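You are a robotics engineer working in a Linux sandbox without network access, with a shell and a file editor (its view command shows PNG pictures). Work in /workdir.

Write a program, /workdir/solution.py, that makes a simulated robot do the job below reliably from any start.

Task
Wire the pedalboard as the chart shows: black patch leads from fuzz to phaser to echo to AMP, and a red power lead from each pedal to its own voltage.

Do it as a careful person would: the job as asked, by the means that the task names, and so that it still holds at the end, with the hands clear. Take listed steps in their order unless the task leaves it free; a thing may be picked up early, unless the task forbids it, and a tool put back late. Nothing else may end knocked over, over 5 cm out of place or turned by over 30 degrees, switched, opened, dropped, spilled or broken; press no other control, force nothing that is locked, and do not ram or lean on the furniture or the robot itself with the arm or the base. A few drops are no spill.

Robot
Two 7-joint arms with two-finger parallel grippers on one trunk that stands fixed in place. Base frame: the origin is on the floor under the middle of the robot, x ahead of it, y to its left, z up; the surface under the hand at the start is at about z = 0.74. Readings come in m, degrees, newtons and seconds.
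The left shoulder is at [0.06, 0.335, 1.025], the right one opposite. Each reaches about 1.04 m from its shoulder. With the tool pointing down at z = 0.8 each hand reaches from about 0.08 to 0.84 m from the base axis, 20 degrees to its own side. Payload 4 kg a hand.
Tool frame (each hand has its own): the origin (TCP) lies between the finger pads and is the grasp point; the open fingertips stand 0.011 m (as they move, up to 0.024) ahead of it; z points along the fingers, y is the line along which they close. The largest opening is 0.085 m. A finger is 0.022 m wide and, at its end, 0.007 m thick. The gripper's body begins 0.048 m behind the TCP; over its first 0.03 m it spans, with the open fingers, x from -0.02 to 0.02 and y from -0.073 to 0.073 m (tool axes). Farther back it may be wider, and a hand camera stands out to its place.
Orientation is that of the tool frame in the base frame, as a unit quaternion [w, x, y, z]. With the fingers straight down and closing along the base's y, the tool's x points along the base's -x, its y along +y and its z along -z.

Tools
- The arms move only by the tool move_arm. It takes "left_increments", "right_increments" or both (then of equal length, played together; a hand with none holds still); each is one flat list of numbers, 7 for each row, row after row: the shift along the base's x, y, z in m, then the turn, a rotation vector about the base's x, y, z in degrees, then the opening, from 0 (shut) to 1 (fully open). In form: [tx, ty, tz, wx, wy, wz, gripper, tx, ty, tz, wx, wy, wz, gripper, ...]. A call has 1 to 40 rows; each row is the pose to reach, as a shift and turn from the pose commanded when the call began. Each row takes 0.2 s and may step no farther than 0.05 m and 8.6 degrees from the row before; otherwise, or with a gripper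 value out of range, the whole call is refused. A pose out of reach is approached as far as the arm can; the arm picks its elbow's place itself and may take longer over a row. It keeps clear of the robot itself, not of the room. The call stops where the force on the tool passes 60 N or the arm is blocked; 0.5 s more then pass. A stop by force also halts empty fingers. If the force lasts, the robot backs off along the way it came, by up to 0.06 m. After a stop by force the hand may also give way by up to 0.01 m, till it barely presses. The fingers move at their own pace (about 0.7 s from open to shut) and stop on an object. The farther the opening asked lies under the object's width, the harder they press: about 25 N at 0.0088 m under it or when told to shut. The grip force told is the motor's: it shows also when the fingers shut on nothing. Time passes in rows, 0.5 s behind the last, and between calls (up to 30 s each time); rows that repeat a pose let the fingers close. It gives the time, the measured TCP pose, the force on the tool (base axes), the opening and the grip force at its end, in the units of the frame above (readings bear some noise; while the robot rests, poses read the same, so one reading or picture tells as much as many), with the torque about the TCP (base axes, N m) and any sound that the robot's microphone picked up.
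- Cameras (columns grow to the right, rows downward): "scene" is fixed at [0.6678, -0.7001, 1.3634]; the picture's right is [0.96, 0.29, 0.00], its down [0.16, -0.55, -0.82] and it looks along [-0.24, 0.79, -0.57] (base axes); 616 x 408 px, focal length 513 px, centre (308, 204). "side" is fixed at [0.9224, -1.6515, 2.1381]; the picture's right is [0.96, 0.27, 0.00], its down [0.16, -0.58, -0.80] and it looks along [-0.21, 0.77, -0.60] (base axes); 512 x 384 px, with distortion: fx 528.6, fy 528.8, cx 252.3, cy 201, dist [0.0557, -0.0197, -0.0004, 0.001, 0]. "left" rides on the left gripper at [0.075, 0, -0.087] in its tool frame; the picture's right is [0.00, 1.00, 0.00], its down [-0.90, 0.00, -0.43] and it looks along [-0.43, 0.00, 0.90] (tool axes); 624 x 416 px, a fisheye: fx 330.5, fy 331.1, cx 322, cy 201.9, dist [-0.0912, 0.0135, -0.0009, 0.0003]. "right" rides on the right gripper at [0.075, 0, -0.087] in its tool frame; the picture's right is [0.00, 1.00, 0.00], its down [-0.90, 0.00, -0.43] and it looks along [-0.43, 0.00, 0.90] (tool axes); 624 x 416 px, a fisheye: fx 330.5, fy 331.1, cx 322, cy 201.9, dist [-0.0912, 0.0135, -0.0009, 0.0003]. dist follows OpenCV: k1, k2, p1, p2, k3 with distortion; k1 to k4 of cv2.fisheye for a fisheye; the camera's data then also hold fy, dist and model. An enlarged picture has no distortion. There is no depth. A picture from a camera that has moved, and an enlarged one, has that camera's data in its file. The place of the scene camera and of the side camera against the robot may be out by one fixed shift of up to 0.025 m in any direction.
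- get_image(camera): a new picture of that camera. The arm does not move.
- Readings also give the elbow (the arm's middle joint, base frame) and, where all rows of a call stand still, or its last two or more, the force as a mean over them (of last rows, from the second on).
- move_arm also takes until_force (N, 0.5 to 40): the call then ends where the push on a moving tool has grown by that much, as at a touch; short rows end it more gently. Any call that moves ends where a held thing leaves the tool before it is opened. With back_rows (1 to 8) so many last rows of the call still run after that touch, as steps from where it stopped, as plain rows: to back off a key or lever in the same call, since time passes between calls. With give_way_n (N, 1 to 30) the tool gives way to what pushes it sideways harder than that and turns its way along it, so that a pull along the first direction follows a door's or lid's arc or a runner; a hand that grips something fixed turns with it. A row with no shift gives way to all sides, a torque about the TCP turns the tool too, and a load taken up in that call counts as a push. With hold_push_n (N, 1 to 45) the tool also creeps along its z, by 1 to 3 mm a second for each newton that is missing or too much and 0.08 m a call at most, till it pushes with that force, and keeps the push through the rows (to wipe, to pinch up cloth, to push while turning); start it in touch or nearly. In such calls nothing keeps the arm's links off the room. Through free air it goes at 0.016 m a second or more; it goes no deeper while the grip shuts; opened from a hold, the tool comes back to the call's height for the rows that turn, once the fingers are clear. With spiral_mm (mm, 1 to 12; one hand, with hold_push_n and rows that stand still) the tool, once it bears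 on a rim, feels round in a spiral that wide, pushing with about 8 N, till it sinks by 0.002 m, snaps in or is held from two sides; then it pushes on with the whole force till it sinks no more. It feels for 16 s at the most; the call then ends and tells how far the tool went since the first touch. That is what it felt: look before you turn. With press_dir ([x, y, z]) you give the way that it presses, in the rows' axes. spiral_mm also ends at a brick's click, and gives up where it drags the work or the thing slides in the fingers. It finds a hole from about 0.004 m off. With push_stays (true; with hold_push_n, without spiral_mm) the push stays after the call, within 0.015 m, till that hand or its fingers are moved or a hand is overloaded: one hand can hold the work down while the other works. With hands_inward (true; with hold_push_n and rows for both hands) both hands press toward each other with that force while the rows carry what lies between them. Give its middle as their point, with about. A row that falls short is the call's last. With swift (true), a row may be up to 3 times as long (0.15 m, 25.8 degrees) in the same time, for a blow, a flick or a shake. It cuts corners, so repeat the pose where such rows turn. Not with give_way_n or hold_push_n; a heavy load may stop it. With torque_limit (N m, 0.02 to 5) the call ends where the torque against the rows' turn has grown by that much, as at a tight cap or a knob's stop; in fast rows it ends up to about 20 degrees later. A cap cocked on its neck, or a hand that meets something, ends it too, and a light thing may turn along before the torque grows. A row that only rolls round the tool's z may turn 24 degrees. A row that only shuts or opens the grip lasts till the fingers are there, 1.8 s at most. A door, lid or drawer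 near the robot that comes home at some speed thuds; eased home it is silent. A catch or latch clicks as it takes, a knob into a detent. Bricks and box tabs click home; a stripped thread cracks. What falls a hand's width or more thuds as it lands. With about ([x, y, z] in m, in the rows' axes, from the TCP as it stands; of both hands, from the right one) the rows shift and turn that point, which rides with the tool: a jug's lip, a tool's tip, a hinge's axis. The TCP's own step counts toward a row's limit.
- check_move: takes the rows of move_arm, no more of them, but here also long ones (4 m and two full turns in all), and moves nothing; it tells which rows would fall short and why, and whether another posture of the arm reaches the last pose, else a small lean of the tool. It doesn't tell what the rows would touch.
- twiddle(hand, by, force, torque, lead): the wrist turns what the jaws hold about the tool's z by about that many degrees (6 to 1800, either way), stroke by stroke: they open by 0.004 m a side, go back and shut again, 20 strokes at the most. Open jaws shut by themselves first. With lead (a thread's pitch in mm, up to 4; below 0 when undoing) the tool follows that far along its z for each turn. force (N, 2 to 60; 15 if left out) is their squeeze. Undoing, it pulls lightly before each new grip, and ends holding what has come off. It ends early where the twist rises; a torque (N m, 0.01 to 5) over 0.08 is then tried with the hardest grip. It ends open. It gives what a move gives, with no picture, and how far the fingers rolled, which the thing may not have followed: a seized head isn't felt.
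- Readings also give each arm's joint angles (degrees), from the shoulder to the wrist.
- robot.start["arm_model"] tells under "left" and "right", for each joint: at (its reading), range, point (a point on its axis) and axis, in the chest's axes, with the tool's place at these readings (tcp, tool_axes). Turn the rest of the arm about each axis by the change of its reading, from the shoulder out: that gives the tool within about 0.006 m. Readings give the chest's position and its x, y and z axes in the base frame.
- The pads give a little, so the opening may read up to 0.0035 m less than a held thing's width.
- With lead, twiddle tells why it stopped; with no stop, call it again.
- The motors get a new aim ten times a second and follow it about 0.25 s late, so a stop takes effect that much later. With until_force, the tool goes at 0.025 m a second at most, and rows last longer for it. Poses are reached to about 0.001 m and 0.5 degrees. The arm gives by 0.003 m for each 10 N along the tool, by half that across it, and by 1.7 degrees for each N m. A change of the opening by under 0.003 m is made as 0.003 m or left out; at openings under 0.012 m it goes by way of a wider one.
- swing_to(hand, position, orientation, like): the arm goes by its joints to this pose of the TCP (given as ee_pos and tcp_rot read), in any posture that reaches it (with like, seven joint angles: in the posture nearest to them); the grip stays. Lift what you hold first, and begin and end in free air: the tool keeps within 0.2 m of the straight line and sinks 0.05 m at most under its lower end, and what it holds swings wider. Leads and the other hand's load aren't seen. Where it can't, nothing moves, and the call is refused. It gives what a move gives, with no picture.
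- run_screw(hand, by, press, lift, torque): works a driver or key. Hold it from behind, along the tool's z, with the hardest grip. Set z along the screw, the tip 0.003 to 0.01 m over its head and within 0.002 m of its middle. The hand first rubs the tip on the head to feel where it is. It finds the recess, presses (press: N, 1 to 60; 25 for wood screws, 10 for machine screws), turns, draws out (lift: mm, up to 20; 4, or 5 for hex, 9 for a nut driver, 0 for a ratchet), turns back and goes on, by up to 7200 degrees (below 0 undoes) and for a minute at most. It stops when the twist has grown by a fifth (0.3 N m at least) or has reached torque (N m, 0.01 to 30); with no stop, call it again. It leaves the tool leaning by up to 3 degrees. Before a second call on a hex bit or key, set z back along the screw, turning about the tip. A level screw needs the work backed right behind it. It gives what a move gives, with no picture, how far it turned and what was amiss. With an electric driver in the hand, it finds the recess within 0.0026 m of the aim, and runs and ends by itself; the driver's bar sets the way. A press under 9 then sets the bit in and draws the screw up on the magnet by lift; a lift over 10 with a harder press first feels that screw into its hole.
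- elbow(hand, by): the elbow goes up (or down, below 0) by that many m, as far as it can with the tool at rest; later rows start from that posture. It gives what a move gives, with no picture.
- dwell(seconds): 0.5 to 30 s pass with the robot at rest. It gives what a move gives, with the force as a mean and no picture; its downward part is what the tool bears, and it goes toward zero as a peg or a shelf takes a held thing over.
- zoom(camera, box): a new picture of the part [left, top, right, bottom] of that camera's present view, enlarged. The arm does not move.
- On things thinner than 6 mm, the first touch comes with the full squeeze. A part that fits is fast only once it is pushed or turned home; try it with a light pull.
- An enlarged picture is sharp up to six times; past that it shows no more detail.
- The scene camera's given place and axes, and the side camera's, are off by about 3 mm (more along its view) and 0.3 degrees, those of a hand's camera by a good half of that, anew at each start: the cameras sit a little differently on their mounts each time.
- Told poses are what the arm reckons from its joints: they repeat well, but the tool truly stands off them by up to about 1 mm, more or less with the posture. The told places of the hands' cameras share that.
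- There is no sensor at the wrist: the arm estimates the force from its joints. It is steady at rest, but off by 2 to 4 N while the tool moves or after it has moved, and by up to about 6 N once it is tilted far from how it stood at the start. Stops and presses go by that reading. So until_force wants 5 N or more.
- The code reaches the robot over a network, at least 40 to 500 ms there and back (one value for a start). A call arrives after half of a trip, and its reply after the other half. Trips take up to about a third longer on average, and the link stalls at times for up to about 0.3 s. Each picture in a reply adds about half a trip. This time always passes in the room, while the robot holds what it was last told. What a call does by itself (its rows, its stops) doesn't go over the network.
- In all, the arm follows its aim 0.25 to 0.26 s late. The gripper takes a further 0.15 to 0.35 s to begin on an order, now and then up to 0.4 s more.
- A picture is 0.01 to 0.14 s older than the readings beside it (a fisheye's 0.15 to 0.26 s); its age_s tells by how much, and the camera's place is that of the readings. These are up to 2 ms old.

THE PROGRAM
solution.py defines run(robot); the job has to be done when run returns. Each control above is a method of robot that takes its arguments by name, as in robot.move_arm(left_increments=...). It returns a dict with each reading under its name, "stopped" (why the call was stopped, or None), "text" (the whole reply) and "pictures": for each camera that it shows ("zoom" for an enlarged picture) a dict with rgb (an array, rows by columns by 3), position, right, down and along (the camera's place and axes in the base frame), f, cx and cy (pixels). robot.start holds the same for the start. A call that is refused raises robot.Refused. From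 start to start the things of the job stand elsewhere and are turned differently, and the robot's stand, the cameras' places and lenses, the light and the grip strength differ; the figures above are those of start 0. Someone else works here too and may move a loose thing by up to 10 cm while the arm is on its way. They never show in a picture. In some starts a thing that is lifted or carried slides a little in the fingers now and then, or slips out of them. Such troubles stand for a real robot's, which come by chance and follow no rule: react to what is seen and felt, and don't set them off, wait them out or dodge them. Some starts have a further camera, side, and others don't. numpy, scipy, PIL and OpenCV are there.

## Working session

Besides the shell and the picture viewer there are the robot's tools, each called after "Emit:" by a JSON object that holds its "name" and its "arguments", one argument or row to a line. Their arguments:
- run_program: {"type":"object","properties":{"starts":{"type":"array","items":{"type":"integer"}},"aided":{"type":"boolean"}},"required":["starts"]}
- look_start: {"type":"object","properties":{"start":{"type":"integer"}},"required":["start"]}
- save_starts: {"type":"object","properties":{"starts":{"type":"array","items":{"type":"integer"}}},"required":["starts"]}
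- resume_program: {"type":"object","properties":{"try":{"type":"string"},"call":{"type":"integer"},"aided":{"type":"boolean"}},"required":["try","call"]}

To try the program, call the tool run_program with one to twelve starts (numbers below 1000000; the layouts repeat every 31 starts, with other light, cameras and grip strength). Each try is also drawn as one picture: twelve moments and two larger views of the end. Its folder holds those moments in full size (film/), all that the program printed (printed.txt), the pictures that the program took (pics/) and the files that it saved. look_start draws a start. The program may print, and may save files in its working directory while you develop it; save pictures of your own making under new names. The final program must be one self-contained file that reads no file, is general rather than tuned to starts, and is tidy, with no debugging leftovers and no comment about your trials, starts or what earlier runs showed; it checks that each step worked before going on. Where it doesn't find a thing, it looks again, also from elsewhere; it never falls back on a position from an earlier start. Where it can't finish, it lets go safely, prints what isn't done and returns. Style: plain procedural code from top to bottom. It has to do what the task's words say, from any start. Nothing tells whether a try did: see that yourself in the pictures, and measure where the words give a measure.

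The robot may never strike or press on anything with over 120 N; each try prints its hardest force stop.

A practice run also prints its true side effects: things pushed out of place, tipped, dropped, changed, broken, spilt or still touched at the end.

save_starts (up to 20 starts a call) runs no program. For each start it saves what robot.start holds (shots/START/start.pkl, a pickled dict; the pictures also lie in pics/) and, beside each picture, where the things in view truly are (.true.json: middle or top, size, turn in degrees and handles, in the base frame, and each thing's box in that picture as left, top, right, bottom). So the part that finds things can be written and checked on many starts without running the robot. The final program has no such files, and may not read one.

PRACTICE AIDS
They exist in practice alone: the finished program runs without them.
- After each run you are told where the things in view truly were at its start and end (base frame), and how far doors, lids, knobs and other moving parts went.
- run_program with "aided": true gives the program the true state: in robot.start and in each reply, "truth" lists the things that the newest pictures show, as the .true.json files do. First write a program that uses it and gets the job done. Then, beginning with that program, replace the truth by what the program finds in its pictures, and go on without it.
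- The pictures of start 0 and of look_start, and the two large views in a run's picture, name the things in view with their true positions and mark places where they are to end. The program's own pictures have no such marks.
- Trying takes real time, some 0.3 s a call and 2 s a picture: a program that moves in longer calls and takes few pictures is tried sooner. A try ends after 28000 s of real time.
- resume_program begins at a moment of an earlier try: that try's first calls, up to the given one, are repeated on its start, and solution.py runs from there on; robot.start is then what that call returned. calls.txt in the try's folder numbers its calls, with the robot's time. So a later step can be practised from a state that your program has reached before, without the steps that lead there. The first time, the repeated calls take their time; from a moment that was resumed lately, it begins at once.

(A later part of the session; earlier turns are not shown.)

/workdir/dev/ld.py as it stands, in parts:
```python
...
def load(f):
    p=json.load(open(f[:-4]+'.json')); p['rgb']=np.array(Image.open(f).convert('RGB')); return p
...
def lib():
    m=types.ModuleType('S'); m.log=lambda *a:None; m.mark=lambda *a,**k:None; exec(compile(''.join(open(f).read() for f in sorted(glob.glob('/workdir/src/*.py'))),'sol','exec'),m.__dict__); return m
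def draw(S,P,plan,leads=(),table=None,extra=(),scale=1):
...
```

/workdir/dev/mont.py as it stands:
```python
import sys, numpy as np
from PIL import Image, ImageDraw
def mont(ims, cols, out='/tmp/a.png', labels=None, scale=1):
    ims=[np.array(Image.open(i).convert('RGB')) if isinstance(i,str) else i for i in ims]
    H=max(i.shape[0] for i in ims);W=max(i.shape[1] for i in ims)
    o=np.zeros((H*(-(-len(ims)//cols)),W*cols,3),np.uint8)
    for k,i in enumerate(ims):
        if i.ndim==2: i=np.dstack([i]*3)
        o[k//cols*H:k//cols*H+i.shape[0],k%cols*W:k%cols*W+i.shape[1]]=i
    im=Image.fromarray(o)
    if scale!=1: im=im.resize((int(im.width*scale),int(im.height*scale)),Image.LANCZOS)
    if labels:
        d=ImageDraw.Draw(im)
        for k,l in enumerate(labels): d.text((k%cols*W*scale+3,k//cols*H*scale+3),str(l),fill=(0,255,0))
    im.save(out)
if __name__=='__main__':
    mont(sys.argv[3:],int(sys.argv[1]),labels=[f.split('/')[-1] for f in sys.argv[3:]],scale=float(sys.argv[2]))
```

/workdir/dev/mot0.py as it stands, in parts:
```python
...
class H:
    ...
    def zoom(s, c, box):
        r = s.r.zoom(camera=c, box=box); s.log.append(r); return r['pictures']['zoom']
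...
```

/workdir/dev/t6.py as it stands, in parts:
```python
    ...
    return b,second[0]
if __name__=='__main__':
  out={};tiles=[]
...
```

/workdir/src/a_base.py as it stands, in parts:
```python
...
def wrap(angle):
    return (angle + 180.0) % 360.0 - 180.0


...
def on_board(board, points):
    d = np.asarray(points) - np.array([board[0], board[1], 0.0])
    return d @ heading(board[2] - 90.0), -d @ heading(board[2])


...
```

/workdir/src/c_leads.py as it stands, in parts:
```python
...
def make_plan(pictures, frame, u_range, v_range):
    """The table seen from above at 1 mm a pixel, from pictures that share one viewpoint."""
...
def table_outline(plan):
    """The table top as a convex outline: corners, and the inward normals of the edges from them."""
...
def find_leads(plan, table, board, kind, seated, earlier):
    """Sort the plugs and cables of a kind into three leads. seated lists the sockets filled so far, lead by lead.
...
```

```bash
cd /workdir; grep -v 'push aim' runs/011_start0/log.txt | cut -c1-330 | head -150
```

```text
[3] camera left [0.     0.0023 0.    ] 0.23679438
[7] camera right [0.     0.0002 0.    ] 0.44896957
[11] survey [ 0.4095  0.2264 47.4623] 0.77 39.7
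[11] leads [(2.7, [(198, 199, -113, 1.03), (213, 167, -112, 1.05)]), (9.4, [(189, 76, -101, 1.01), (183, 59, -72, 0.98)]), (23.3, [(91, 216, -78, 1.02), None])] 50.0
[11] try right FUZZ OUT [213 167] (15, 0) 0 1.0
[14] close look [-2.7  1.   0. ] -3.2 0.74 1.05
[16] down [1.1 0.4 0.5] [-1.0, -1.1, -0.6] None
[17] gap 0.0128 25.0 [-1.3, -1.1, -0.7]
[20] carried True 0.0128 [-1.2, -2.0, -1.2] [26.0, 53.2, -47.7, 93.2, -119.3, -44.7, -52.2]
[21] socket FUZZ OUT 0.98 [0.6 0.8]
[39] SEATED FUZZ OUT 78.7
[42] survey [ 0.4104  0.2251 47.4864] 0.75 81.3
[42] leads [(4.1, ['FUZZ OUT', (166, 168, -89, 0.97)]), (2.3, [(190, 77, -103, 1.03), (182, 59, -73, 1.0)]), (23.6, [(85, 193, -69, 0.93), None])] 8.8
[42] try right PHASER IN [166 168] (15, 0) 0 0.0
[45] close look [-3.2  1.8  0. ] 0.8 0.66 0.97
[47] down [-0.1  0.1  0.1] [-0.1, -1.6, -1.9] None
[48] gap 0.0128 24.3 [0.1, -1.8, -1.2]
[50] carried True 0.0128 [-1.3, -1.0, 0.3] [19.0, 53.5, -49.1, 93.9, -119.3, -44.1, -46.4]
[51] socket PHASER IN 0.98 [-1.8 -0. ]
[67] SEATED PHASER IN 116.2
[70] survey [ 0.4092  0.2251 47.5832] 0.73 118.6
[70] leads [(5.8, ['FUZZ OUT', 'PHASER IN']), (2.4, [(182, 60, -73, 0.99), (189, 77, -103, 1.03)]), (23.6, [(85, 193, -69, 0.95), None])] 50.0
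[70] try right PHASER OUT [ 85 193] (15, 0) 0 10.3
[73] close look [-3.4  2.3  0. ] -0.8 0.6 0.95
[75] down [1.  2.3 4. ] [1.0, -1.1, 5.2] None
[76] FAILED PHASER OUT 131.1
[79] survey [ 0.4101  0.2262 47.5009] 0.74 133.9
[79] leads [(5.9, ['FUZZ OUT', 'PHASER IN']), (2.5, [(182, 59, -73, 1.01), (189, 77, -103, 1.0)]), (9.4, [(92, 217, -73, 1.01), (85, 193, -72, 0.96)])] 50.0
[79] try right PHASER OUT [ 92 217] (15, -5) 0 8.4
[82] close look [-2.3  0.7  0. ] -1.6 0.62 1.01
[84]    ! ["stopped in row 6 (right hand): the force on the tool changed by as much as was asked; the commanded pose now lies on the row's line, as far along as the tool got"]
[84] go failed right (array([0.3296, 0.007 , 0.7683]), array([-27.6,  15. ,  -5. ])) [0.3301 0.0071 0.7735] [47.8, 44.5, -21.2, 105.0, -137.7, -46.9, -124.3] ["stopped in row 6 (right hand): the force on the tool changed by as much as was asked; the commanded pose now lies on the row's line, as far along as the tool got"]
[84] down [0.5 0.1 5.2] [-0.5, -1.8, 3.0] stopped in row 6 (right hand): the force on the tool changed by as much as was asked; the commanded pose now lies on the row's line, as far along as the tool got
[85] FAILED PHASER OUT 146.5
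[88] survey [ 0.4098  0.2259 47.4698] 0.74 149.3
[88] leads [(5.7, ['FUZZ OUT', 'PHASER IN']), (2.1, [(190, 77, -103, 1.02), (182, 60, -73, 0.99)]), (5.5, [(91, 217, -73, 1.03), (84, 193, -73, 0.95)])] 50.0
[88] try right PHASER OUT [ 91 217] (15, -5) 0 11.0
[91] close look [-5.   0.7  0. ] -1.6 0.58 1.03
[93]    ! ["stopped in row 6 (right hand): the force on the tool changed by as much as was asked; the commanded pose now lies on the row's line, as far along as the tool got"]
[93] go failed right (array([0.3305, 0.0068, 0.7683]), array([-27.6,  15. ,  -5. ])) [0.3309 0.0079 0.7734] [48.0, 44.4, -20.9, 105.2, -137.5, -46.5, -124.8] ["stopped in row 6 (right hand): the force on the tool changed by as much as was asked; the commanded pose now lies on the row's line, as far along as the tool got"]
[93] down [0.4 1.1 5.1] [0.7, -1.0, 1.0] stopped in row 6 (right hand): the force on the tool changed by as much as was asked; the commanded pose now lies on the row's line, as far along as the tool got
[94] FAILED PHASER OUT 162.1
[97] survey [ 0.4103  0.2258 47.4601] 0.75 165.0
[97] leads [(5.8, ['FUZZ OUT', 'PHASER IN']), (2.4, [(183, 60, -72, 0.99), (188, 77, -103, 1.02)]), (23.8, [(92, 217, -73, 1.02), None])] 50.0
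[97] lay [0.175 0.135 0.    0.881]
[97] SHIFT right [218  84] [-56.   0.   0.] -0.03 0.9
[101] down [0.2 0.4 1. ] [0.0, -2.2, 2.0] None
[102] gap 0.0059 23.4 [1.7, -2.7, 2.4]
[109] survey [ 0.4102  0.2266 47.4013] 0.74 189.6
[109] leads [(6.1, ['FUZZ OUT', 'PHASER IN']), (8.2, [(177, 70, -68, 0.97), (178, 134, -112, 1.0)]), (23.8, [(85, 191, -74, 0.94), None])] 50.0
[109] try right PHASER OUT [178 134] (15, 0) 0 1.2
[112] close look [-2.3  1.1  0. ] -0.8 0.73 1.0
[114] down [0.4 0.4 0.9] [0.6, -1.3, 0.9] None
[115] gap 0.0128 24.7 [0.6, -1.4, 0.9]
[118] carried True 0.0128 [-0.9, -0.9, 0.0] [9.6, 56.8, -54.7, 92.0, -117.3, -47.9, -39.1]
[119] socket PHASER OUT 0.97 [-0.2  0.4]
[136] SEATED PHASER OUT 227.2
[139] survey [ 0.409   0.2252 47.5986] 0.73 229.6
[139] leads [(5.0, ['FUZZ OUT', 'PHASER IN']), (9.2, ['PHASER OUT', (228, 39, 1, 0.41)]), (9.3, [(90, 217, -73, 1.02), (83, 193, -77, 0.96)])] 3.1
[139] try right ECHO IN [228  39] (29, 0) 0 0.8
[142] close look [-3.7 -0.5  0. ] -3.2 0.34 0.41
[142] FAILED ECHO IN 237.3
[145] survey [ 0.4095  0.2253 47.5258] 0.73 239.8
[145] leads [(5.5, ['FUZZ OUT', 'PHASER IN']), (9.3, ['PHASER OUT', (228, 38, 1, 0.42)]), (4.7, [(91, 217, -73, 1.03), (85, 192, -77, 0.93)])] 3.2
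[145] try right ECHO IN [228  38] (29, 0) 0 3.3
[148] close look [-2.6  0.1  0. ] -3.2 0.35 0.42
[148] FAILED ECHO IN 247.7
[151] survey [ 0.4096  0.2254 47.5171] 0.73 250.3
[151] leads [(4.9, ['FUZZ OUT', 'PHASER IN']), (9.5, ['PHASER OUT', (228, 39, -3, 0.41)]), (5.0, [(91, 217, -73, 1.01), (84, 193, -77, 0.95)])] 3.1
[151] lay [0.235 0.195 0.    3.622]
[151] SHIFT right [120 209] [-26.   0.   0.] -0.03 1.0
[155] down [ 0.3 -0.2  1.1] [-1.1, -1.8, 2.5] None
[156] gap 0.0059 23.3 [-1.4, -2.0, 2.4]
[163] survey [ 0.4097  0.2271 47.3964] 0.69 274.8
[163] leads [(4.8, ['FUZZ OUT', 'PHASER IN']), (10.5, ['PHASER OUT', (229, 39, -3, 0.42)]), (16.3, [(238, 196, -64, 1.03), None])] 3.3
[163] try right ECHO OUT [238 196] (15, 0) 0 7.2
[166] close look [-2.2  1.1  0. ] 0.0 0.63 1.03
[168] down [-0.1 -0.4  0.1] [0.1, -1.3, -1.5] None
[169] gap 0.0128 24.4 [0.7, -1.0, -1.4]
[171] carried True 0.0128 [-0.9, -2.4, -0.2] [-8.2, 64.2, -49.7, 65.8, -135.5, -54.6, 9.1]
[172] socket ECHO OUT 0.97 [-0.2  1.5]
[189] SEATED ECHO OUT 309.2
[192] survey [ 0.4095  0.2274 47.3718] 0.7 311.7
[192] leads [(4.6, ['FUZZ OUT', 'PHASER IN']), (9.1, ['PHASER OUT', (244, 37, -22, 0.44)]), (2.1, ['ECHO OUT', (275, 146, 71, 0.78)])] 3.5
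[192] try right AMP [275 146] (29, 0) 0 1.5
[195] close look [-3.6 -0.1  0. ] -0.8 0.24 0.78
[195] FAILED AMP 319.6
[198] survey [ 0.4092  0.2264 47.591 ] 0.69 322.5
[198] leads [(4.7, ['FUZZ OUT', 'PHASER IN']), (9.0, ['PHASER OUT', (244, 36, -23, 0.45)]), (2.2, ['ECHO OUT', (275, 145, 69, 0.79)])] 3.7
[198] try right AMP [275 145] (29, 0) 0 3.9
[201] close look [-3.8  1.2  0. ] 2.4 0.26 0.79
[201] FAILED AMP 330.0
[204] survey [ 0.4096  0.2261 47.5767] 0.69 333.1
[204] leads [(5.0, ['FUZZ OUT', 'PHASER IN']), (9.5, ['PHASER OUT', (245, 36, -21, 0.44)]), (2.2, ['ECHO OUT', (275, 145, 69, 0.8)])] 3.5
[204] lay [0.265 0.195 0.    0.759]
[204] SHIFT right [247 134] [117.   0.   0.] -0.03 0.8
[208] down [0.4 0.  1.3] [-0.4, -1.9, 3.0] None
[209] gap 0.0059 23.8 [0.8, -1.0, 2.7]
[216] survey [ 0.4093  0.226  47.6864] 0.7 355.1
[216] leads [(4.7, ['FUZZ OUT', 'PHASER IN']), (9.6, ['PHASER OUT', (244, 37, -21, 0.44)]), (2.2, ['ECHO OUT', (272, 179, 99, 0.99)])] 3.4
[216] try right AMP [272 179] (15, 0) 0 0.0
[219] close look [-2.1  0.4  0. ] 1.6 0.56 0.99
[221] down [-0.4  0.3  0.4] [1.5, -3.7, -0.4] None
[222] gap 0.0128 24.6 [1.5, -3.5, -0.2]
[225] carried True 0.0128 [-0.2, -0.4, 0.1] [0.2, 55.9, -43.6, 82.1, -136.3, -44.2, -6.4]
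[226] socket AMP 0.97 [0.4 0. ]
[241] SEATED AMP 389.5
[244] survey [ 0.4096  0.2264 47.6913] 0.7 391.6
[244] leads [(2.3, [(335, 95, 83, 1.0), (340, 60, 83, 0.95)]), (3.0, [(347, 235, 92, 1.0), (360, 162, 81, 0.6)]), (3.0, [(315, 134, 87, 0.82), (318, 148, 80, 0.71)])] 50.0
[244] try right SUPPLY 9V [347 235] (15, 0) 0 3.9
[247] close look [-2.6  0.1  0. ] -1.6 0.8 1.0
[249] down [-0.6 -0.3 -0.3] [2.1, -3.8, 0.2] None
[250] gap 0.0108 25.1 [2.1, -4.3, -0.8]
[252] carried True 0.0108 [-0.2, -2.1, 1.9] [12.7, 52.7, -38.4, 85.8, -137.2, -40.2, -18.3]
[253] socket SUPPLY 9V 0.69 [ 1.2 -2.4]
[262] SEATED SUPPLY 9V 419.8
[265] survey [ 0.4097  0.2264 47.6728] 0.69 422.0
[265] leads [(2.6, ['SUPPLY 9V', (351, 166, -76, 1.0)]), (2.7, [(334, 95, 83, 1.0), (336, 60, 83, 0.88)]), (3.6, [(317, 145, 81, 0.75), (313, 133, 85, 0.74)])] 8.7
[265] lay [  0.4     0.21  -20.      1.565]
[265] SHIFT right [316 174] [-30.   0.   0.] 0.04 1.0
[269] down [0.7 0.1 1.2] [-0.8, -2.2, -0.1] None
[270] gap 0.0059 23.4 [-0.2, 0.0, 0.6]
[275] survey [ 0.4099  0.226  47.7555] 0.69 439.8
[275] leads [(2.4, ['SUPPLY 9V', (352, 167, -77, 1.0)]), (2.4, [(339, 61, 83, 0.93), (334, 95, 83, 1.0)]), (3.6, [(312, 133, 86, 0.73), (316, 145, 81, 0.76)])] 8.7
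[275] lay [0.325 0.21  0.    1.204]
[275] SHIFT right [297 177] [-38.   0.   0.] 0.060000000000000005 1.5
[279] down [0.1 0.2 1.2] [0.5, -2.0, 1.2] None
[280] gap 0.0029 25.2 [0.8, -1.9, 2.3]
[287] survey [ 0.4105  0.2265 47.6352] 0.68 462.6
[287] leads [(2.6, ['SUPPLY 9V', (320, 212, -99, 0.99)]), (2.5, [(340, 61, 83, 0.96), (334, 95, 83, 1.0)]), (3.9, [(315, 133, 87, 0.72), (317, 146, 82, 0.75)])] 8.8
[287] try right FUZZ 9V [320 212] (15, 0) 0 0.0
[290] close look [-0.7  0.9  0. ] 0.0 0.88 0.99
[292] down [ 0.   0.5 -0.3] [0.7, -3.1, 0.1] None
[293] gap 0.0108 24.6 [0.7, -3.2, 0.3]
[296] carried True 0.0108 [0.8, -1.2, 0.8] [33.2, 53.0, -41.8, 87.4, -126.6, -44.3, -48.1]
[297] socket FUZZ 9V 0.69 [-0.2 -0.7]
[307] SEATED FUZZ 9V 492.1
[310] survey [ 0.41    0.2243 47.9406] 0.71 494.9
[310] leads [(5.2, ['SUPPLY 9V', 'FUZZ 9V']), (2.6, [(332, 95, 83, 1.0), (338, 60, 83, 0.95)]), (3.5, [(315, 145, 81, 0.76), (311, 133, 86, 0.73)])] 50.0
[310] try right SUPPLY 18V [332  95] (15, 0) 0 3.8
[313] close look [-2.6 -0.1  0. ] 0.0 0.69 1.0
[315] down [ 0.3  0.2 -0.3] [1.0, -4.0, -0.2] None
[316] gap 0.0108 24.6 [1.1, -4.0, -0.2]
[318] carried True 0.0108 [0.6, -3.2, -1.9] [3.0, 57.9, -47.4, 80.6, -131.0, -46.5, -13.0]
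[319] socket SUPPLY 18V 0.7 [-1.  0.]
[329] SEATED SUPPLY 18V 522.2
[332] survey [ 0.4093  0.2263 47.8067] 0.7 524.4
[332] leads [(5.5, ['SUPPLY 9V', 'FUZZ 9V']), (3.2, ['SUPPLY 18V', (331, 33, 16, 0.8)]), (10.3, [(312, 132, 87, 0.57), (309, 143, 78, 0.51)])] 8.4
[332] lay [ 0.235  0.15  80.     2.316]
[332] SHIFT right [347 110] [49.  0.  0.] 0.08 2.4
```

View /workdir/runs/011_start3/film.png

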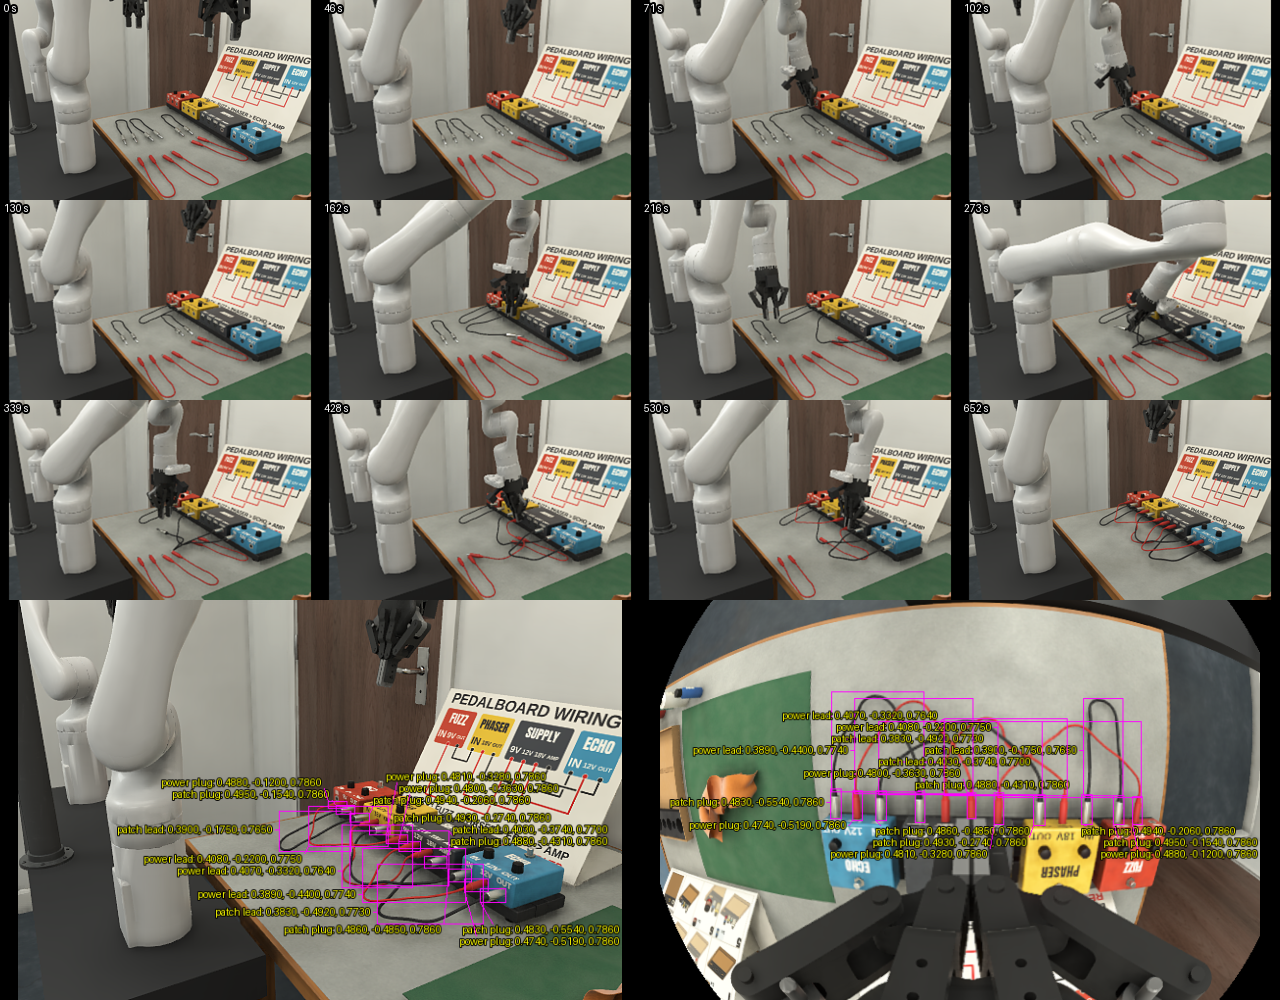

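```bash
cd /workdir/dev; cat > sv.py <<'E'
"""sv.py run call [call...] : draw surveys with the current finder"""
from ld import *
import pickle,time
def marks(run): return pickle.load(open(f'/workdir/runs/{run}/marks.pkl','rb'))
def picture(run,meta):
    fs=sorted(glob.glob(f'/workdir/runs/{run}/pics/*zoom.png'))
    K=marks(run)['kept']; i=[k['call'] for k in K].index(meta['call'])
    return dict(meta,rgb=np.array(Image.open(fs[i]).convert('RGB')))
def surveys(run): return [m for m in marks(run)['marks'] if m['tag']=='survey']
def desc(S,b,leads): return [(round(float(l['cost']),1), [e and (e.get('socket') or (*np.int32(np.array(S.on_board(b, e['centre'])) * 1000).tolist(), int(S.wrap(e['yaw'] - b[2])), round(float(e['score']), 2))) for e in l['ends']]) for l in leads]
if __name__=='__main__':
    S=lib(); ims=[];lab=[]; raw='raw' in sys.argv
    for a in sys.argv[1:]:
        if a=='raw': continue
        if 'start' in a: run=a; continue
        m=min(surveys(run),key=lambda m:abs(m['call']-int(a))); P=[picture(run,p) for p in m['pics']]; b=m['board']
        plan=S.make_plan(P,b,(-0.1,0.64),(-0.03,0.34)); tab=m['table'] or S.table_outline(plan); L=[]
        if not raw:
          for k in S.PLUGS:
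            l,mg=S.find_leads(plan,tab,b,k,m['seated'][k],m['earlier'][k]); L+=l; print(run,m['call'],k,desc(S,b,l),round(mg,1))
        ims.append(draw(S,P,plan,L,tab)); lab.append(f'{run} {m["call"]}')
    mont(ims,2,labels=lab)
E
ls ../runs/011_start0/pics | head -5; ls ../runs/011_start0/pics | wc -l; python3 sv.py 011_start0 raw 11 70 139 192 244 332
```

```text
000_left.json
000_left.png
000_right.json
000_right.png
000_scene.json
174
```

View /tmp/a.png

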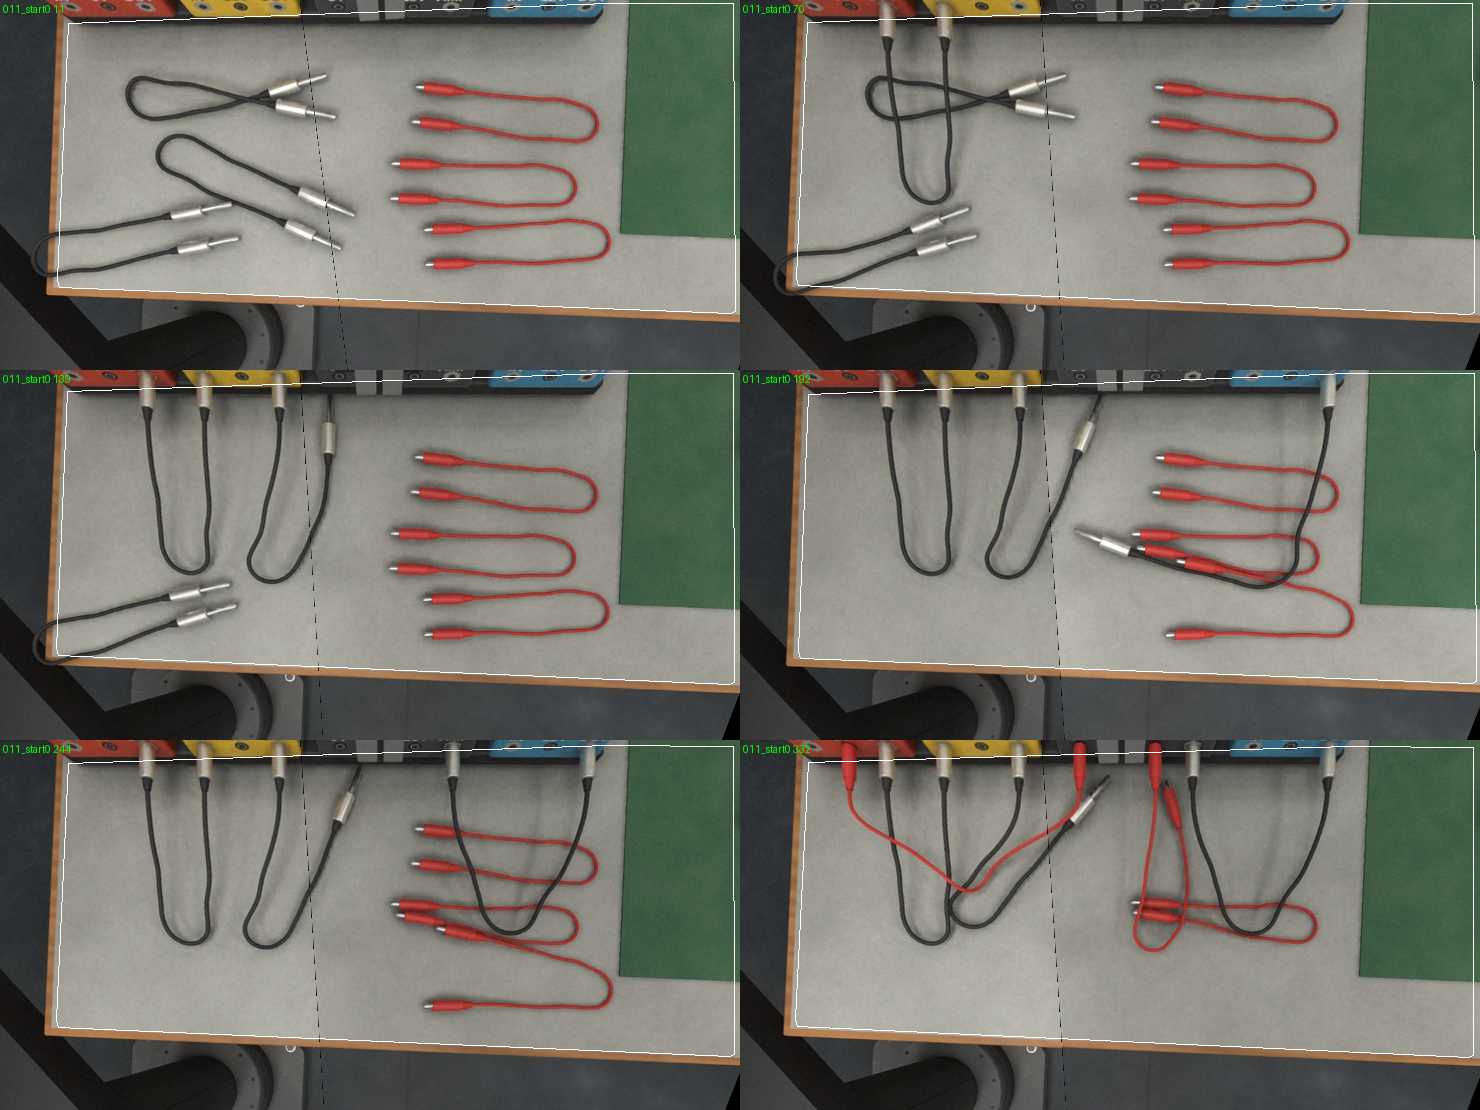

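```bash
cd /workdir; grep -v 'push aim' runs/011_start7/log.txt | grep -v '\] survey\|  ! \|go failed' | cut -c1-200 | head -120
```

```text
[3] camera left [ 0.     -0.0027  0.    ] 0.3891166
[7] camera right [ 0.     -0.0004  0.    ] 0.5783794
[11] leads [(2.9, [(129, 215, -97, 1.02), (122, 248, -97, 1.05)]), (9.1, [(200, 43, -107, 1.02), (191, 77, -105, 0.99)]), (24.6, [(88, 132, -95, 0.97), None])] 50.0
[11] try right FUZZ OUT [129 215] (15, 0) 0 1.9
[14] close look [-2.1 -1.2  0. ] 0.0 0.75 1.02
[16] down [ 0.4 -0.1 -0.4] [0.9, -0.7, -0.2] None
[17] gap 0.0128 29.4 [1.0, -0.7, -0.5]
[20] carried True 0.0128 [0.7, 0.0, -1.2] [29.3, 59.0, -47.6, 78.1, -122.7, -51.2, -43.1]
[21] socket FUZZ OUT 0.97 [-2.2  1.5]
[37] SEATED FUZZ OUT 78.8
[40] leads [(3.9, ['FUZZ OUT', (130, 248, -124, 0.84)]), (12.7, [(84, 164, -95, 0.98), (190, 77, -105, 1.01)]), (23.0, [(199, 43, -108, 1.04), None])] 8.9
[40] try right PHASER IN [130 248] (15, 0) 0 0.4
[43] close look [-3.1 -0.7  0. ] -1.6 0.84 0.84
[45] down [-0.1  0.3 -0.1] [1.4, -0.9, -0.1] None
[46] gap 0.0128 29.9 [1.4, -0.7, 0.6]
[49] carried True 0.0128 [1.1, -0.5, -1.0] [22.3, 59.8, -50.6, 79.1, -121.3, -51.4, -38.7]
[50] socket PHASER IN 0.98 [-3.5  1.9]
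[68] socket PHASER IN 0.48 [ 8.3 10.6]
[69] FAILED PHASER IN 125.3
[72] leads [(11.4, ['FUZZ OUT', (110, 26, 7, 0.58)]), (9.5, [(190, 77, -107, 1.01), (82, 164, -95, 0.78)]), (24.6, [(87, 131, -96, 0.89), None])] 5.5
[72] lay [   0.175    0.21  -100.       3.332]
[72] SHIFT right [113  79] [47.  0.  0.] 0.05 1.2
[76] down [0.4 0.8 1. ] [0.0, -0.1, 2.2] None
[77] gap 0.0029 30.3 [0.6, 0.9, 2.3]
[88] leads [(5.2, ['FUZZ OUT', (135, 139, -51, 1.02)]), (20.0, [(169, 17, -115, 0.76), None]), (24.7, [(59, 44, -108, 0.89), None])] 8.3
[88] try right PHASER IN [135 139] (15, 0) 0 0.0
[91] close look [-2.3  2.1  0. ] 0.0 0.72 1.02
[93] down [ 0.4 -0.4  0.8] [0.5, -0.9, -2.2] None
[94] gap 0.0128 30.2 [0.4, -0.7, -1.9]
[96] carried True 0.0128 [0.9, -0.4, 0.0] [16.3, 50.2, -42.8, 94.7, -131.8, -38.1, -21.0]
[97] socket PHASER IN 0.98 [-3.2  1.5]
[115] SEATED PHASER IN 197.8
[118] leads [(7.2, ['FUZZ OUT', 'PHASER IN']), (25.6, [(48, 74, -107, 0.74), None]), (20.9, [(169, 18, -115, 0.81), None])] 50.0
[118] try right PHASER OUT [48 74] (15, 0) 0 7.2
[121] close look [-3.5 -0.9  0. ] 0.0 0.81 0.74
[123] down [ 0.6 -0.4  0.7] [0.3, -0.3, 1.1] None
[124] gap 0.0128 29.8 [0.4, -0.1, 1.4]
[127] carried True 0.0128 [-0.1, 2.0, -0.8] [6.3, 55.5, -50.7, 90.3, -126.4, -44.2, -15.5]
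[128] socket PHASER OUT 0.97 [-3.2  1.9]
[146] socket PHASER OUT 0.91 [-0.2 -0. ]
[167] FAILED PHASER OUT 269.6
[170] leads [(45.0, ['FUZZ OUT', 'PHASER IN']), (45.0, [None, None]), (45.0, [None, None])] 50.0
[173] leads [(45.0, ['FUZZ OUT', 'PHASER IN']), (45.0, [None, None]), (45.0, [None, None])] 50.0
[176] leads [(45.0, ['FUZZ OUT', 'PHASER IN']), (45.0, [None, None]), (45.0, [None, None])] 50.0
[179] leads [(45.0, ['FUZZ OUT', 'PHASER IN']), (26.7, [(178, 14, -137, 0.51), None]), (45.0, [None, None])] 50.0
[179] lay [   0.04     0.105 -100.       2.907]
[179] SHIFT right [152 166] [74.  0.  0.] 0.07 2.1
[183] down [ 0.3 -0.2  1. ] [0.5, -0.2, 1.4] None
[184] gap 0.004 29.5 [1.6, -1.0, 1.1]
[195] leads [(45.0, ['FUZZ OUT', 'PHASER IN']), (45.0, [None, None]), (45.0, [None, None])] 50.0
[198] leads [(45.0, ['FUZZ OUT', 'PHASER IN']), (45.0, [None, None]), (45.0, [None, None])] 50.0
[201] leads [(45.0, ['FUZZ OUT', 'PHASER IN']), (45.0, [None, None]), (45.0, [None, None])] 50.0
[204] leads [(45.0, ['FUZZ OUT', 'PHASER IN']), (45.0, [None, None]), (45.0, [None, None])] 50.0
[207] leads [(45.0, ['FUZZ OUT', 'PHASER IN']), (45.0, [None, None]), (45.0, [None, None])] 50.0
[210] leads [(45.0, ['FUZZ OUT', 'PHASER IN']), (45.0, [None, None]), (45.0, [None, None])] 50.0
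[213] leads [(45.0, ['FUZZ OUT', 'PHASER IN']), (45.0, [None, None]), (45.0, [None, None])] 50.0
[216] leads [(45.0, ['FUZZ OUT', 'PHASER IN']), (45.0, [None, None]), (45.0, [None, None])] 50.0
[219] leads [(45.0, ['FUZZ OUT', 'PHASER IN']), (45.0, [None, None]), (45.0, [None, None])] 50.0
[222] leads [(25.1, [(232, 32, 59, 0.94), None]), (45.0, [None, None]), (45.0, [None, None])] 50.0
[222] try right FUZZ 9V [232  32] (29, -5) 0 9.3
[225] close look [-5.7  2.2  0. ] -0.8 0.8 0.94
[227] down [-0.3 -0.1 -0.2] [1.8, 2.0, 1.8] None
[228] gap 0.0109 29.5 [1.6, 1.9, 1.8]
[230] carried True 0.0109 [0.7, 0.0, 0.8] [0.0, 36.7, -32.4, 131.3, -117.8, 4.1, -10.4]
[231] socket FUZZ 9V 0.84 [  1.2 -14.1]
[242] socket FUZZ 9V 0.25 [-4.5 16.8]
[246] FAILED FUZZ 9V 386.1
[252] leads [(17.4, [(236, 19, 14, 0.56), None]), (45.0, [None, None]), (16.6, [(225, 29, 21, 0.61), None])] 50.0
[252] lay [  0.385   0.105 -80.      2.58 ]
[252] SHIFT right [234 119] [64.  0.  0.] 0.09 2.2
[256] down [ 0.1 -0.1  1.1] [0.4, 0.0, 2.1] None
[257] gap 0.0029 29.5 [0.1, 0.6, 0.7]
[265] leads [(13.8, [(359, 61, -47, 0.82), None]), (14.2, [(242, 15, 26, 0.8), None]), (45.0, [None, None])] 50.0
[265] try right FUZZ 9V [359  61] (15, 0) 0 6.8
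[268] close look [ 0.3 -0.7  0. ] -0.8 0.81 0.82
[270] down [-0.4 -0.2  0.4] [2.2, -0.3, -0.3] None
[271] gap 0.0109 30.4 [2.3, -0.5, -0.3]
[274] carried True 0.0109 [1.3, 0.6, 1.0] [1.7, 46.4, -54.9, 117.7, -116.3, -32.6, -26.4]
[275] socket FUZZ 9V 0.74 [ 1.3 -9.3]
[286] socket FUZZ 9V 0.2 [-3.9 -8.8]
[291] FAILED FUZZ 9V 458.0
[297] leads [(11.5, [(366, 65, -26, 0.8), None]), (11.5, [(240, 33, 21, 0.8), None]), (45.0, [None, None])] 50.0
[297] try right FUZZ 9V [240  33] (15, 0) 0 6.2
[300] close look [0.1 2.  0. ] -1.6 0.8 0.8
[302] down [0.3 0.2 0.7] [1.1, 0.4, 0.7] None
[303] gap 0.0109 29.8 [1.3, 0.4, 1.2]
[305] carried True 0.0109 [1.6, 0.7, -0.5] [8.1, 45.5, -50.4, 114.0, -119.5, -31.8, -30.2]
[306] socket FUZZ 9V 0.81 [ 1.  -9.2]
[318] socket FUZZ 9V 0.22 [  2.3 -12.6]
[322] FAILED FUZZ 9V 500.6
[328] leads [(12.0, [(245, 50, 23, 0.8), None]), (13.3, [(234, 96, 90, 0.72), None]), (45.0, [None, None])] 50.0
[328] try right FUZZ 9V [234  96] (15, 0) 0 6.6
[331] close look [-5.9  2.4  0. ] -1.6 0.76 0.72
[333] down [ 0.5 -0.3  0.3] [1.8, 0.6, 2.2] None
[334] gap 0.0109 30.3 [2.0, 0.6, 2.2]
[336] carried True 0.0109 [2.4, 1.1, 0.8] [13.1, 46.1, -48.0, 110.1, -120.6, -33.0, -34.0]
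[337] socket FUZZ 9V 0.91 [  0.7 -11.2]
[349] socket FUZZ 9V 0.2 [-3.2 -7.5]
[353] FAILED FUZZ 9V 545.4
[356] leads [(12.0, [(246, 108, 86, 0.91), None]), (12.1, [(251, 78, 63, 0.87), None]), (27.1, [(124, 15, -143, 0.43), None])] 50.0
[356] try right FUZZ 9V [251  78] (15, 0) 0 9.0
[359] close look [-3.3  2.1  0. ] -3.2 0.8 0.87
[361] down [ 0.4 -0.1  0.1] [1.3, 0.7, 0.7] None
[362] gap 0.0109 29.7 [1.7, 0.5, 0.4]
[364] carried True 0.0109 [1.0, 0.1, -0.9] [17.0, 47.5, -47.2, 106.0, -121.1, -35.4, -37.6]
[365] socket FUZZ 9V 0.87 [  0.6 -11.7]
[377] socket FUZZ 9V 0.2 [  3.4 -13.1]
[381] FAILED FUZZ 9V 586.8
[387] leads [(9.8, [(267, 99, 89, 0.78), (261, 81, 65, 0.62)]), (10.2, [(131, 20, 56, 0.66), (122, 30, 42, 0.65)]), (20.7, [(324, 11, 76, 0.97), None])] 50.0
[387] lay [ 0.115  0.105 40.     2.746]
[387] SHIFT right [148  59] [95.  0.  0.] 0.04 1.0
[391] down [0.  0.2 1.2] [1.3, 0.2, -0.1] None
[392] gap 0.0019 29.9 [1.6, 0.0, -0.4]
[399] leads [(3.9, [(261, 81, 65, 0.61), (268, 98, 88, 0.75)]), (5.8, [(133, 21, 53, 0.8), (117, 104, 81, 0.83)]), (21.1, [(324, 10, 76, 0.98), None])] 50.0
[399] try right PHASER 18V [117 104] (15, 0) 0 4.1
[402] close look [-5.5  1.7  0. ] -1.6 0.8 0.83
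[404] down [-0.   0.1 -0.5] [0.9, -0.3, 0.3] None
[405] gap 0.0109 29.9 [1.0, -0.5, 0.3]
[407] carried True 0.0109 [1.9, 0.0, -1.8] [7.3, 52.9, -48.4, 94.4, -127.1, -40.6, -20.5]
[408] socket PHASER 18V 0.88 [ -0.7 -10.4]
```

```bash
cd /workdir; awk -F'[][]' '($2>=20 && $2<=70) || ($2>=127 && $2<=170)' runs/011_start7/log.txt | cut -c1-260; cd dev; python3 sv.py 011_start7 raw 11 40 72 88 118 170
```

```text
[20] carried True 0.0128 [0.7, 0.0, -1.2] [29.3, 59.0, -47.6, 78.1, -122.7, -51.2, -43.1]
[21] socket FUZZ OUT 0.97 [-2.2  1.5]
[23]    push aim 2.8 depth 2.9 F 0.5 [ 0.4 -0.7] 0.0128 []
[24]    push aim 5.3 depth 5.0 F 1.3 [-0.2 -0.4] 0.0128 []
[25]    push aim 12.3 depth 12.4 F 0.5 [ 0.9 -0.7] 0.0128 []
[26]    push aim 19.3 depth 17.6 F 5.6 [ 0.7 -1.9] 0.0128 []
[27]    push aim 21.8 depth 21.3 F 2.3 [ 0.4 -1.1] 0.0128 []
[28]    push aim 24.3 depth 23.2 F 2.8 [ 0.2 -2.7] 0.0128 []
[29]    push aim 26.8 depth 24.6 F 7.3 [-0.9 -3.7] 0.0128 []
[30]    push aim 29.3 depth 25.2 F 9.1 [-0.4 -3.8] 0.0128 []
[31]    push aim 31.8 depth 26.2 F 14.0 [-1.2 -5.5] 0.0128 []
[32]    push aim 34.3 depth 30.8 F 9.4 [-1.  -3.9] 0.0128 []
[33]    push aim 36.8 depth 33.1 F 9.3 [-0.3 -4.5] 0.0128 []
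[34]    push aim 39.3 depth 35.5 F 9.0 [-0.  -4.5] 0.0128 ['heard: snap']
[37] SEATED FUZZ OUT 78.8
[40] survey [ 0.4548  0.2711 47.2275] 0.55 81.5
[40] leads [(3.9, ['FUZZ OUT', (130, 248, -124, 0.84)]), (12.7, [(84, 164, -95, 0.98), (190, 77, -105, 1.01)]), (23.0, [(199, 43, -108, 1.04), None])] 8.9
[40] try right PHASER IN [130 248] (15, 0) 0 0.4
[43] close look [-3.1 -0.7  0. ] -1.6 0.84 0.84
[45] down [-0.1  0.3 -0.1] [1.4, -0.9, -0.1] None
[46] gap 0.0128 29.9 [1.4, -0.7, 0.6]
[49] carried True 0.0128 [1.1, -0.5, -1.0] [22.3, 59.8, -50.6, 79.1, -121.3, -51.4, -38.7]
[50] socket PHASER IN 0.98 [-3.5  1.9]
[52]    push aim 2.5 depth 3.4 F -0.7 [1.5 0.4] 0.0128 []
[53]    push aim 5.0 depth 5.4 F -0.4 [1.2 0.6] 0.0128 []
[54]    push aim 12.0 depth 11.9 F 1.4 [-0.3 -0.9] 0.0128 []
[55]    push aim 19.0 depth 18.1 F 2.4 [-0.3 -2.7] 0.0128 []
[56]    push aim 21.5 depth 19.0 F 8.3 [-0.2 -3.1] 0.0128 []
[57]    push aim 24.0 depth 19.8 F 12.9 [ 0.5 -3.6] 0.0128 []
[58]    push aim 26.5 depth 20.2 F 15.8 [ 0.5 -3.4] 0.0128 []
[59]    push aim 29.0 depth 20.9 F 18.7 [ 0.4 -4.7] 0.0128 []
[60]    push aim 31.5 depth 24.0 F 17.7 [ 0.5 -7.3] 0.0128 []
[61]    push aim 34.0 depth 25.0 F 20.5 [-0.6 -7.4] 0.0128 []
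[62]    push aim 36.5 depth 28.8 F 18.3 [-1.3 -8.7] 0.0128 []
[63]    push aim 39.0 depth 31.2 F 18.3 [-1.4 -7.3] 0.0128 []
[64]    push aim 41.5 depth 35.4 F 16.4 [-0.4 -8.6] 0.0125 []
[65]    push aim 44.0 depth 36.9 F 19.0 [  0.2 -10. ] 0.012 []
[67]    ! ["stopped in row 3 (right hand): the force on the tool changed by as much as was asked; the commanded pose now lies on the row's line, as far along as the tool got"]
[67] go failed right (array([0.4926, 0.1404, 0.8065]), array([47.2275, 15.    ,  0.    ])) [0.5272 0.1776 0.8103] [26.1, 64.1, -51.1, 66.8, -122.9, -56.3, -32.7] ["stopped in row 3 (right hand): the force on the tool changed by as much as was asked; the comman
[68] socket PHASER IN 0.48 [ 8.3 10.6]
[69] FAILED PHASER IN 125.3
[127] carried True 0.0128 [-0.1, 2.0, -0.8] [6.3, 55.5, -50.7, 90.3, -126.4, -44.2, -15.5]
[128] socket PHASER OUT 0.97 [-3.2  1.9]
[130]    push aim 4.0 depth 3.1 F -0.2 [0.9 0.4] 0.0128 []
[131]    push aim 6.5 depth 5.7 F 0.0 [ 0.8 -0.8] 0.0128 []
[132]    push aim 13.5 depth 12.6 F 1.2 [1.6 0.5] 0.0128 []
[133]    push aim 20.5 depth 18.4 F 4.9 [ 3.1 -0.9] 0.0128 []
[134]    push aim 23.0 depth 19.1 F 6.7 [ 4.  -1.8] 0.0128 []
[135]    push aim 25.5 depth 22.2 F 5.3 [ 3.1 -0.7] 0.0128 []
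[136]    push aim 28.0 depth 24.8 F 6.1 [ 3.  -0.3] 0.0128 []
[137]    push aim 30.5 depth 25.0 F 10.4 [ 3.1 -3. ] 0.0128 []
[138]    push aim 33.0 depth 25.6 F 14.5 [ 4.1 -4. ] 0.0128 []
[139]    push aim 35.5 depth 26.3 F 17.0 [ 4.2 -4.5] 0.0128 []
[140]    push aim 38.0 depth 27.2 F 20.3 [ 4.  -5.6] 0.0128 []
[141]    push aim 40.5 depth 29.1 F 22.3 [ 4.8 -5.4] 0.0128 []
[142]    push aim 43.0 depth 30.4 F 23.2 [ 4.2 -4.3] 0.0128 []
[143]    push aim 45.5 depth 37.1 F 15.6 [ 3.3 -1.8] 0.0128 []
[146] socket PHASER OUT 0.91 [-0.2 -0. ]
[148]    push aim 2.9 depth 2.8 F 1.6 [1.3 0.9] 0.0128 []
[149]    push aim 5.4 depth 5.5 F 0.2 [1.3 0.8] 0.0128 []
[150]    push aim 12.4 depth 12.5 F 0.8 [1.6 1.9] 0.0128 []
[151]    push aim 19.4 depth 19.4 F 0.4 [0.2 1.2] 0.0128 []
[152]    push aim 21.9 depth 21.2 F 3.2 [0.5 1.8] 0.0128 []
[153]    push aim 24.4 depth 22.7 F 5.4 [1.1 0.8] 0.0128 []
[154]    push aim 26.9 depth 25.9 F 4.2 [ 0.6 -0.1] 0.0128 []
[155]    push aim 29.4 depth 27.9 F 3.8 [0.1 0.4] 0.0128 []
[156]    push aim 31.9 depth 28.7 F 7.7 [ 0.2 -0.8] 0.0128 []
[157]    push aim 34.4 depth 30.0 F 10.9 [ 0.6 -1.4] 0.0128 []
[158]    push aim 36.9 depth 30.9 F 12.7 [ 0.7 -3.1] 0.0128 []
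[159]    push aim 39.4 depth 31.8 F 17.6 [ 1.6 -4. ] 0.0128 []
[160]    push aim 41.9 depth 36.7 F 12.9 [-0.2 -0.6] 0.0128 []
[162]    ! ["stopped in row 3 (right hand): the force on the tool changed by as much as was asked; the commanded pose now lies on the row's line, as far along as the tool got"]
[162] go failed right (array([0.5218, 0.0242, 0.807 ]), array([59.2543, 15.    ,  0.    ])) [0.5461 0.0645 0.8066] [10.9, 59.0, -50.8, 81.5, -127.2, -48.0, -13.7] ["stopped in row 3 (right hand): the force on the tool changed by as much as was asked; the comma
[163]    ! ['stopped in row 4 (right hand): the held thing left the tool; the commanded pose is now the measured one']
[163] go failed right (array([0.4054, 0.0941, 0.8307]), array([-42.4192,  15.    ,   0.    ])) [0.525  0.0287 0.8316] [5.6, 53.8, -52.7, 89.3, -128.8, -46.3, -15.4] ['stopped in row 4 (right hand): the held thing left the tool; the commanded pose is now the me
[165]    ! ["stopped in row 5 (right hand): the force on the tool changed by as much as was asked; the commanded pose now lies on the row's line, as far along as the tool got"]
[165] go failed right (array([0.3983, 0.0982, 0.7677]), array([-48.4,  15. ,   0. ])) [0.4591 0.066  0.7981] [36.1, 47.4, -25.6, 92.5, -131.6, -43.7, -91.6] ["stopped in row 5 (right hand): the force on the tool changed by as much as was asked; the commanded p
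[167] FAILED PHASER OUT 269.6
[170] survey [ 0.3981  0.1766 59.8093] 0.59 272.3
[170] leads [(45.0, ['FUZZ OUT', 'PHASER IN']), (45.0, [None, None]), (45.0, [None, None])] 50.0
```

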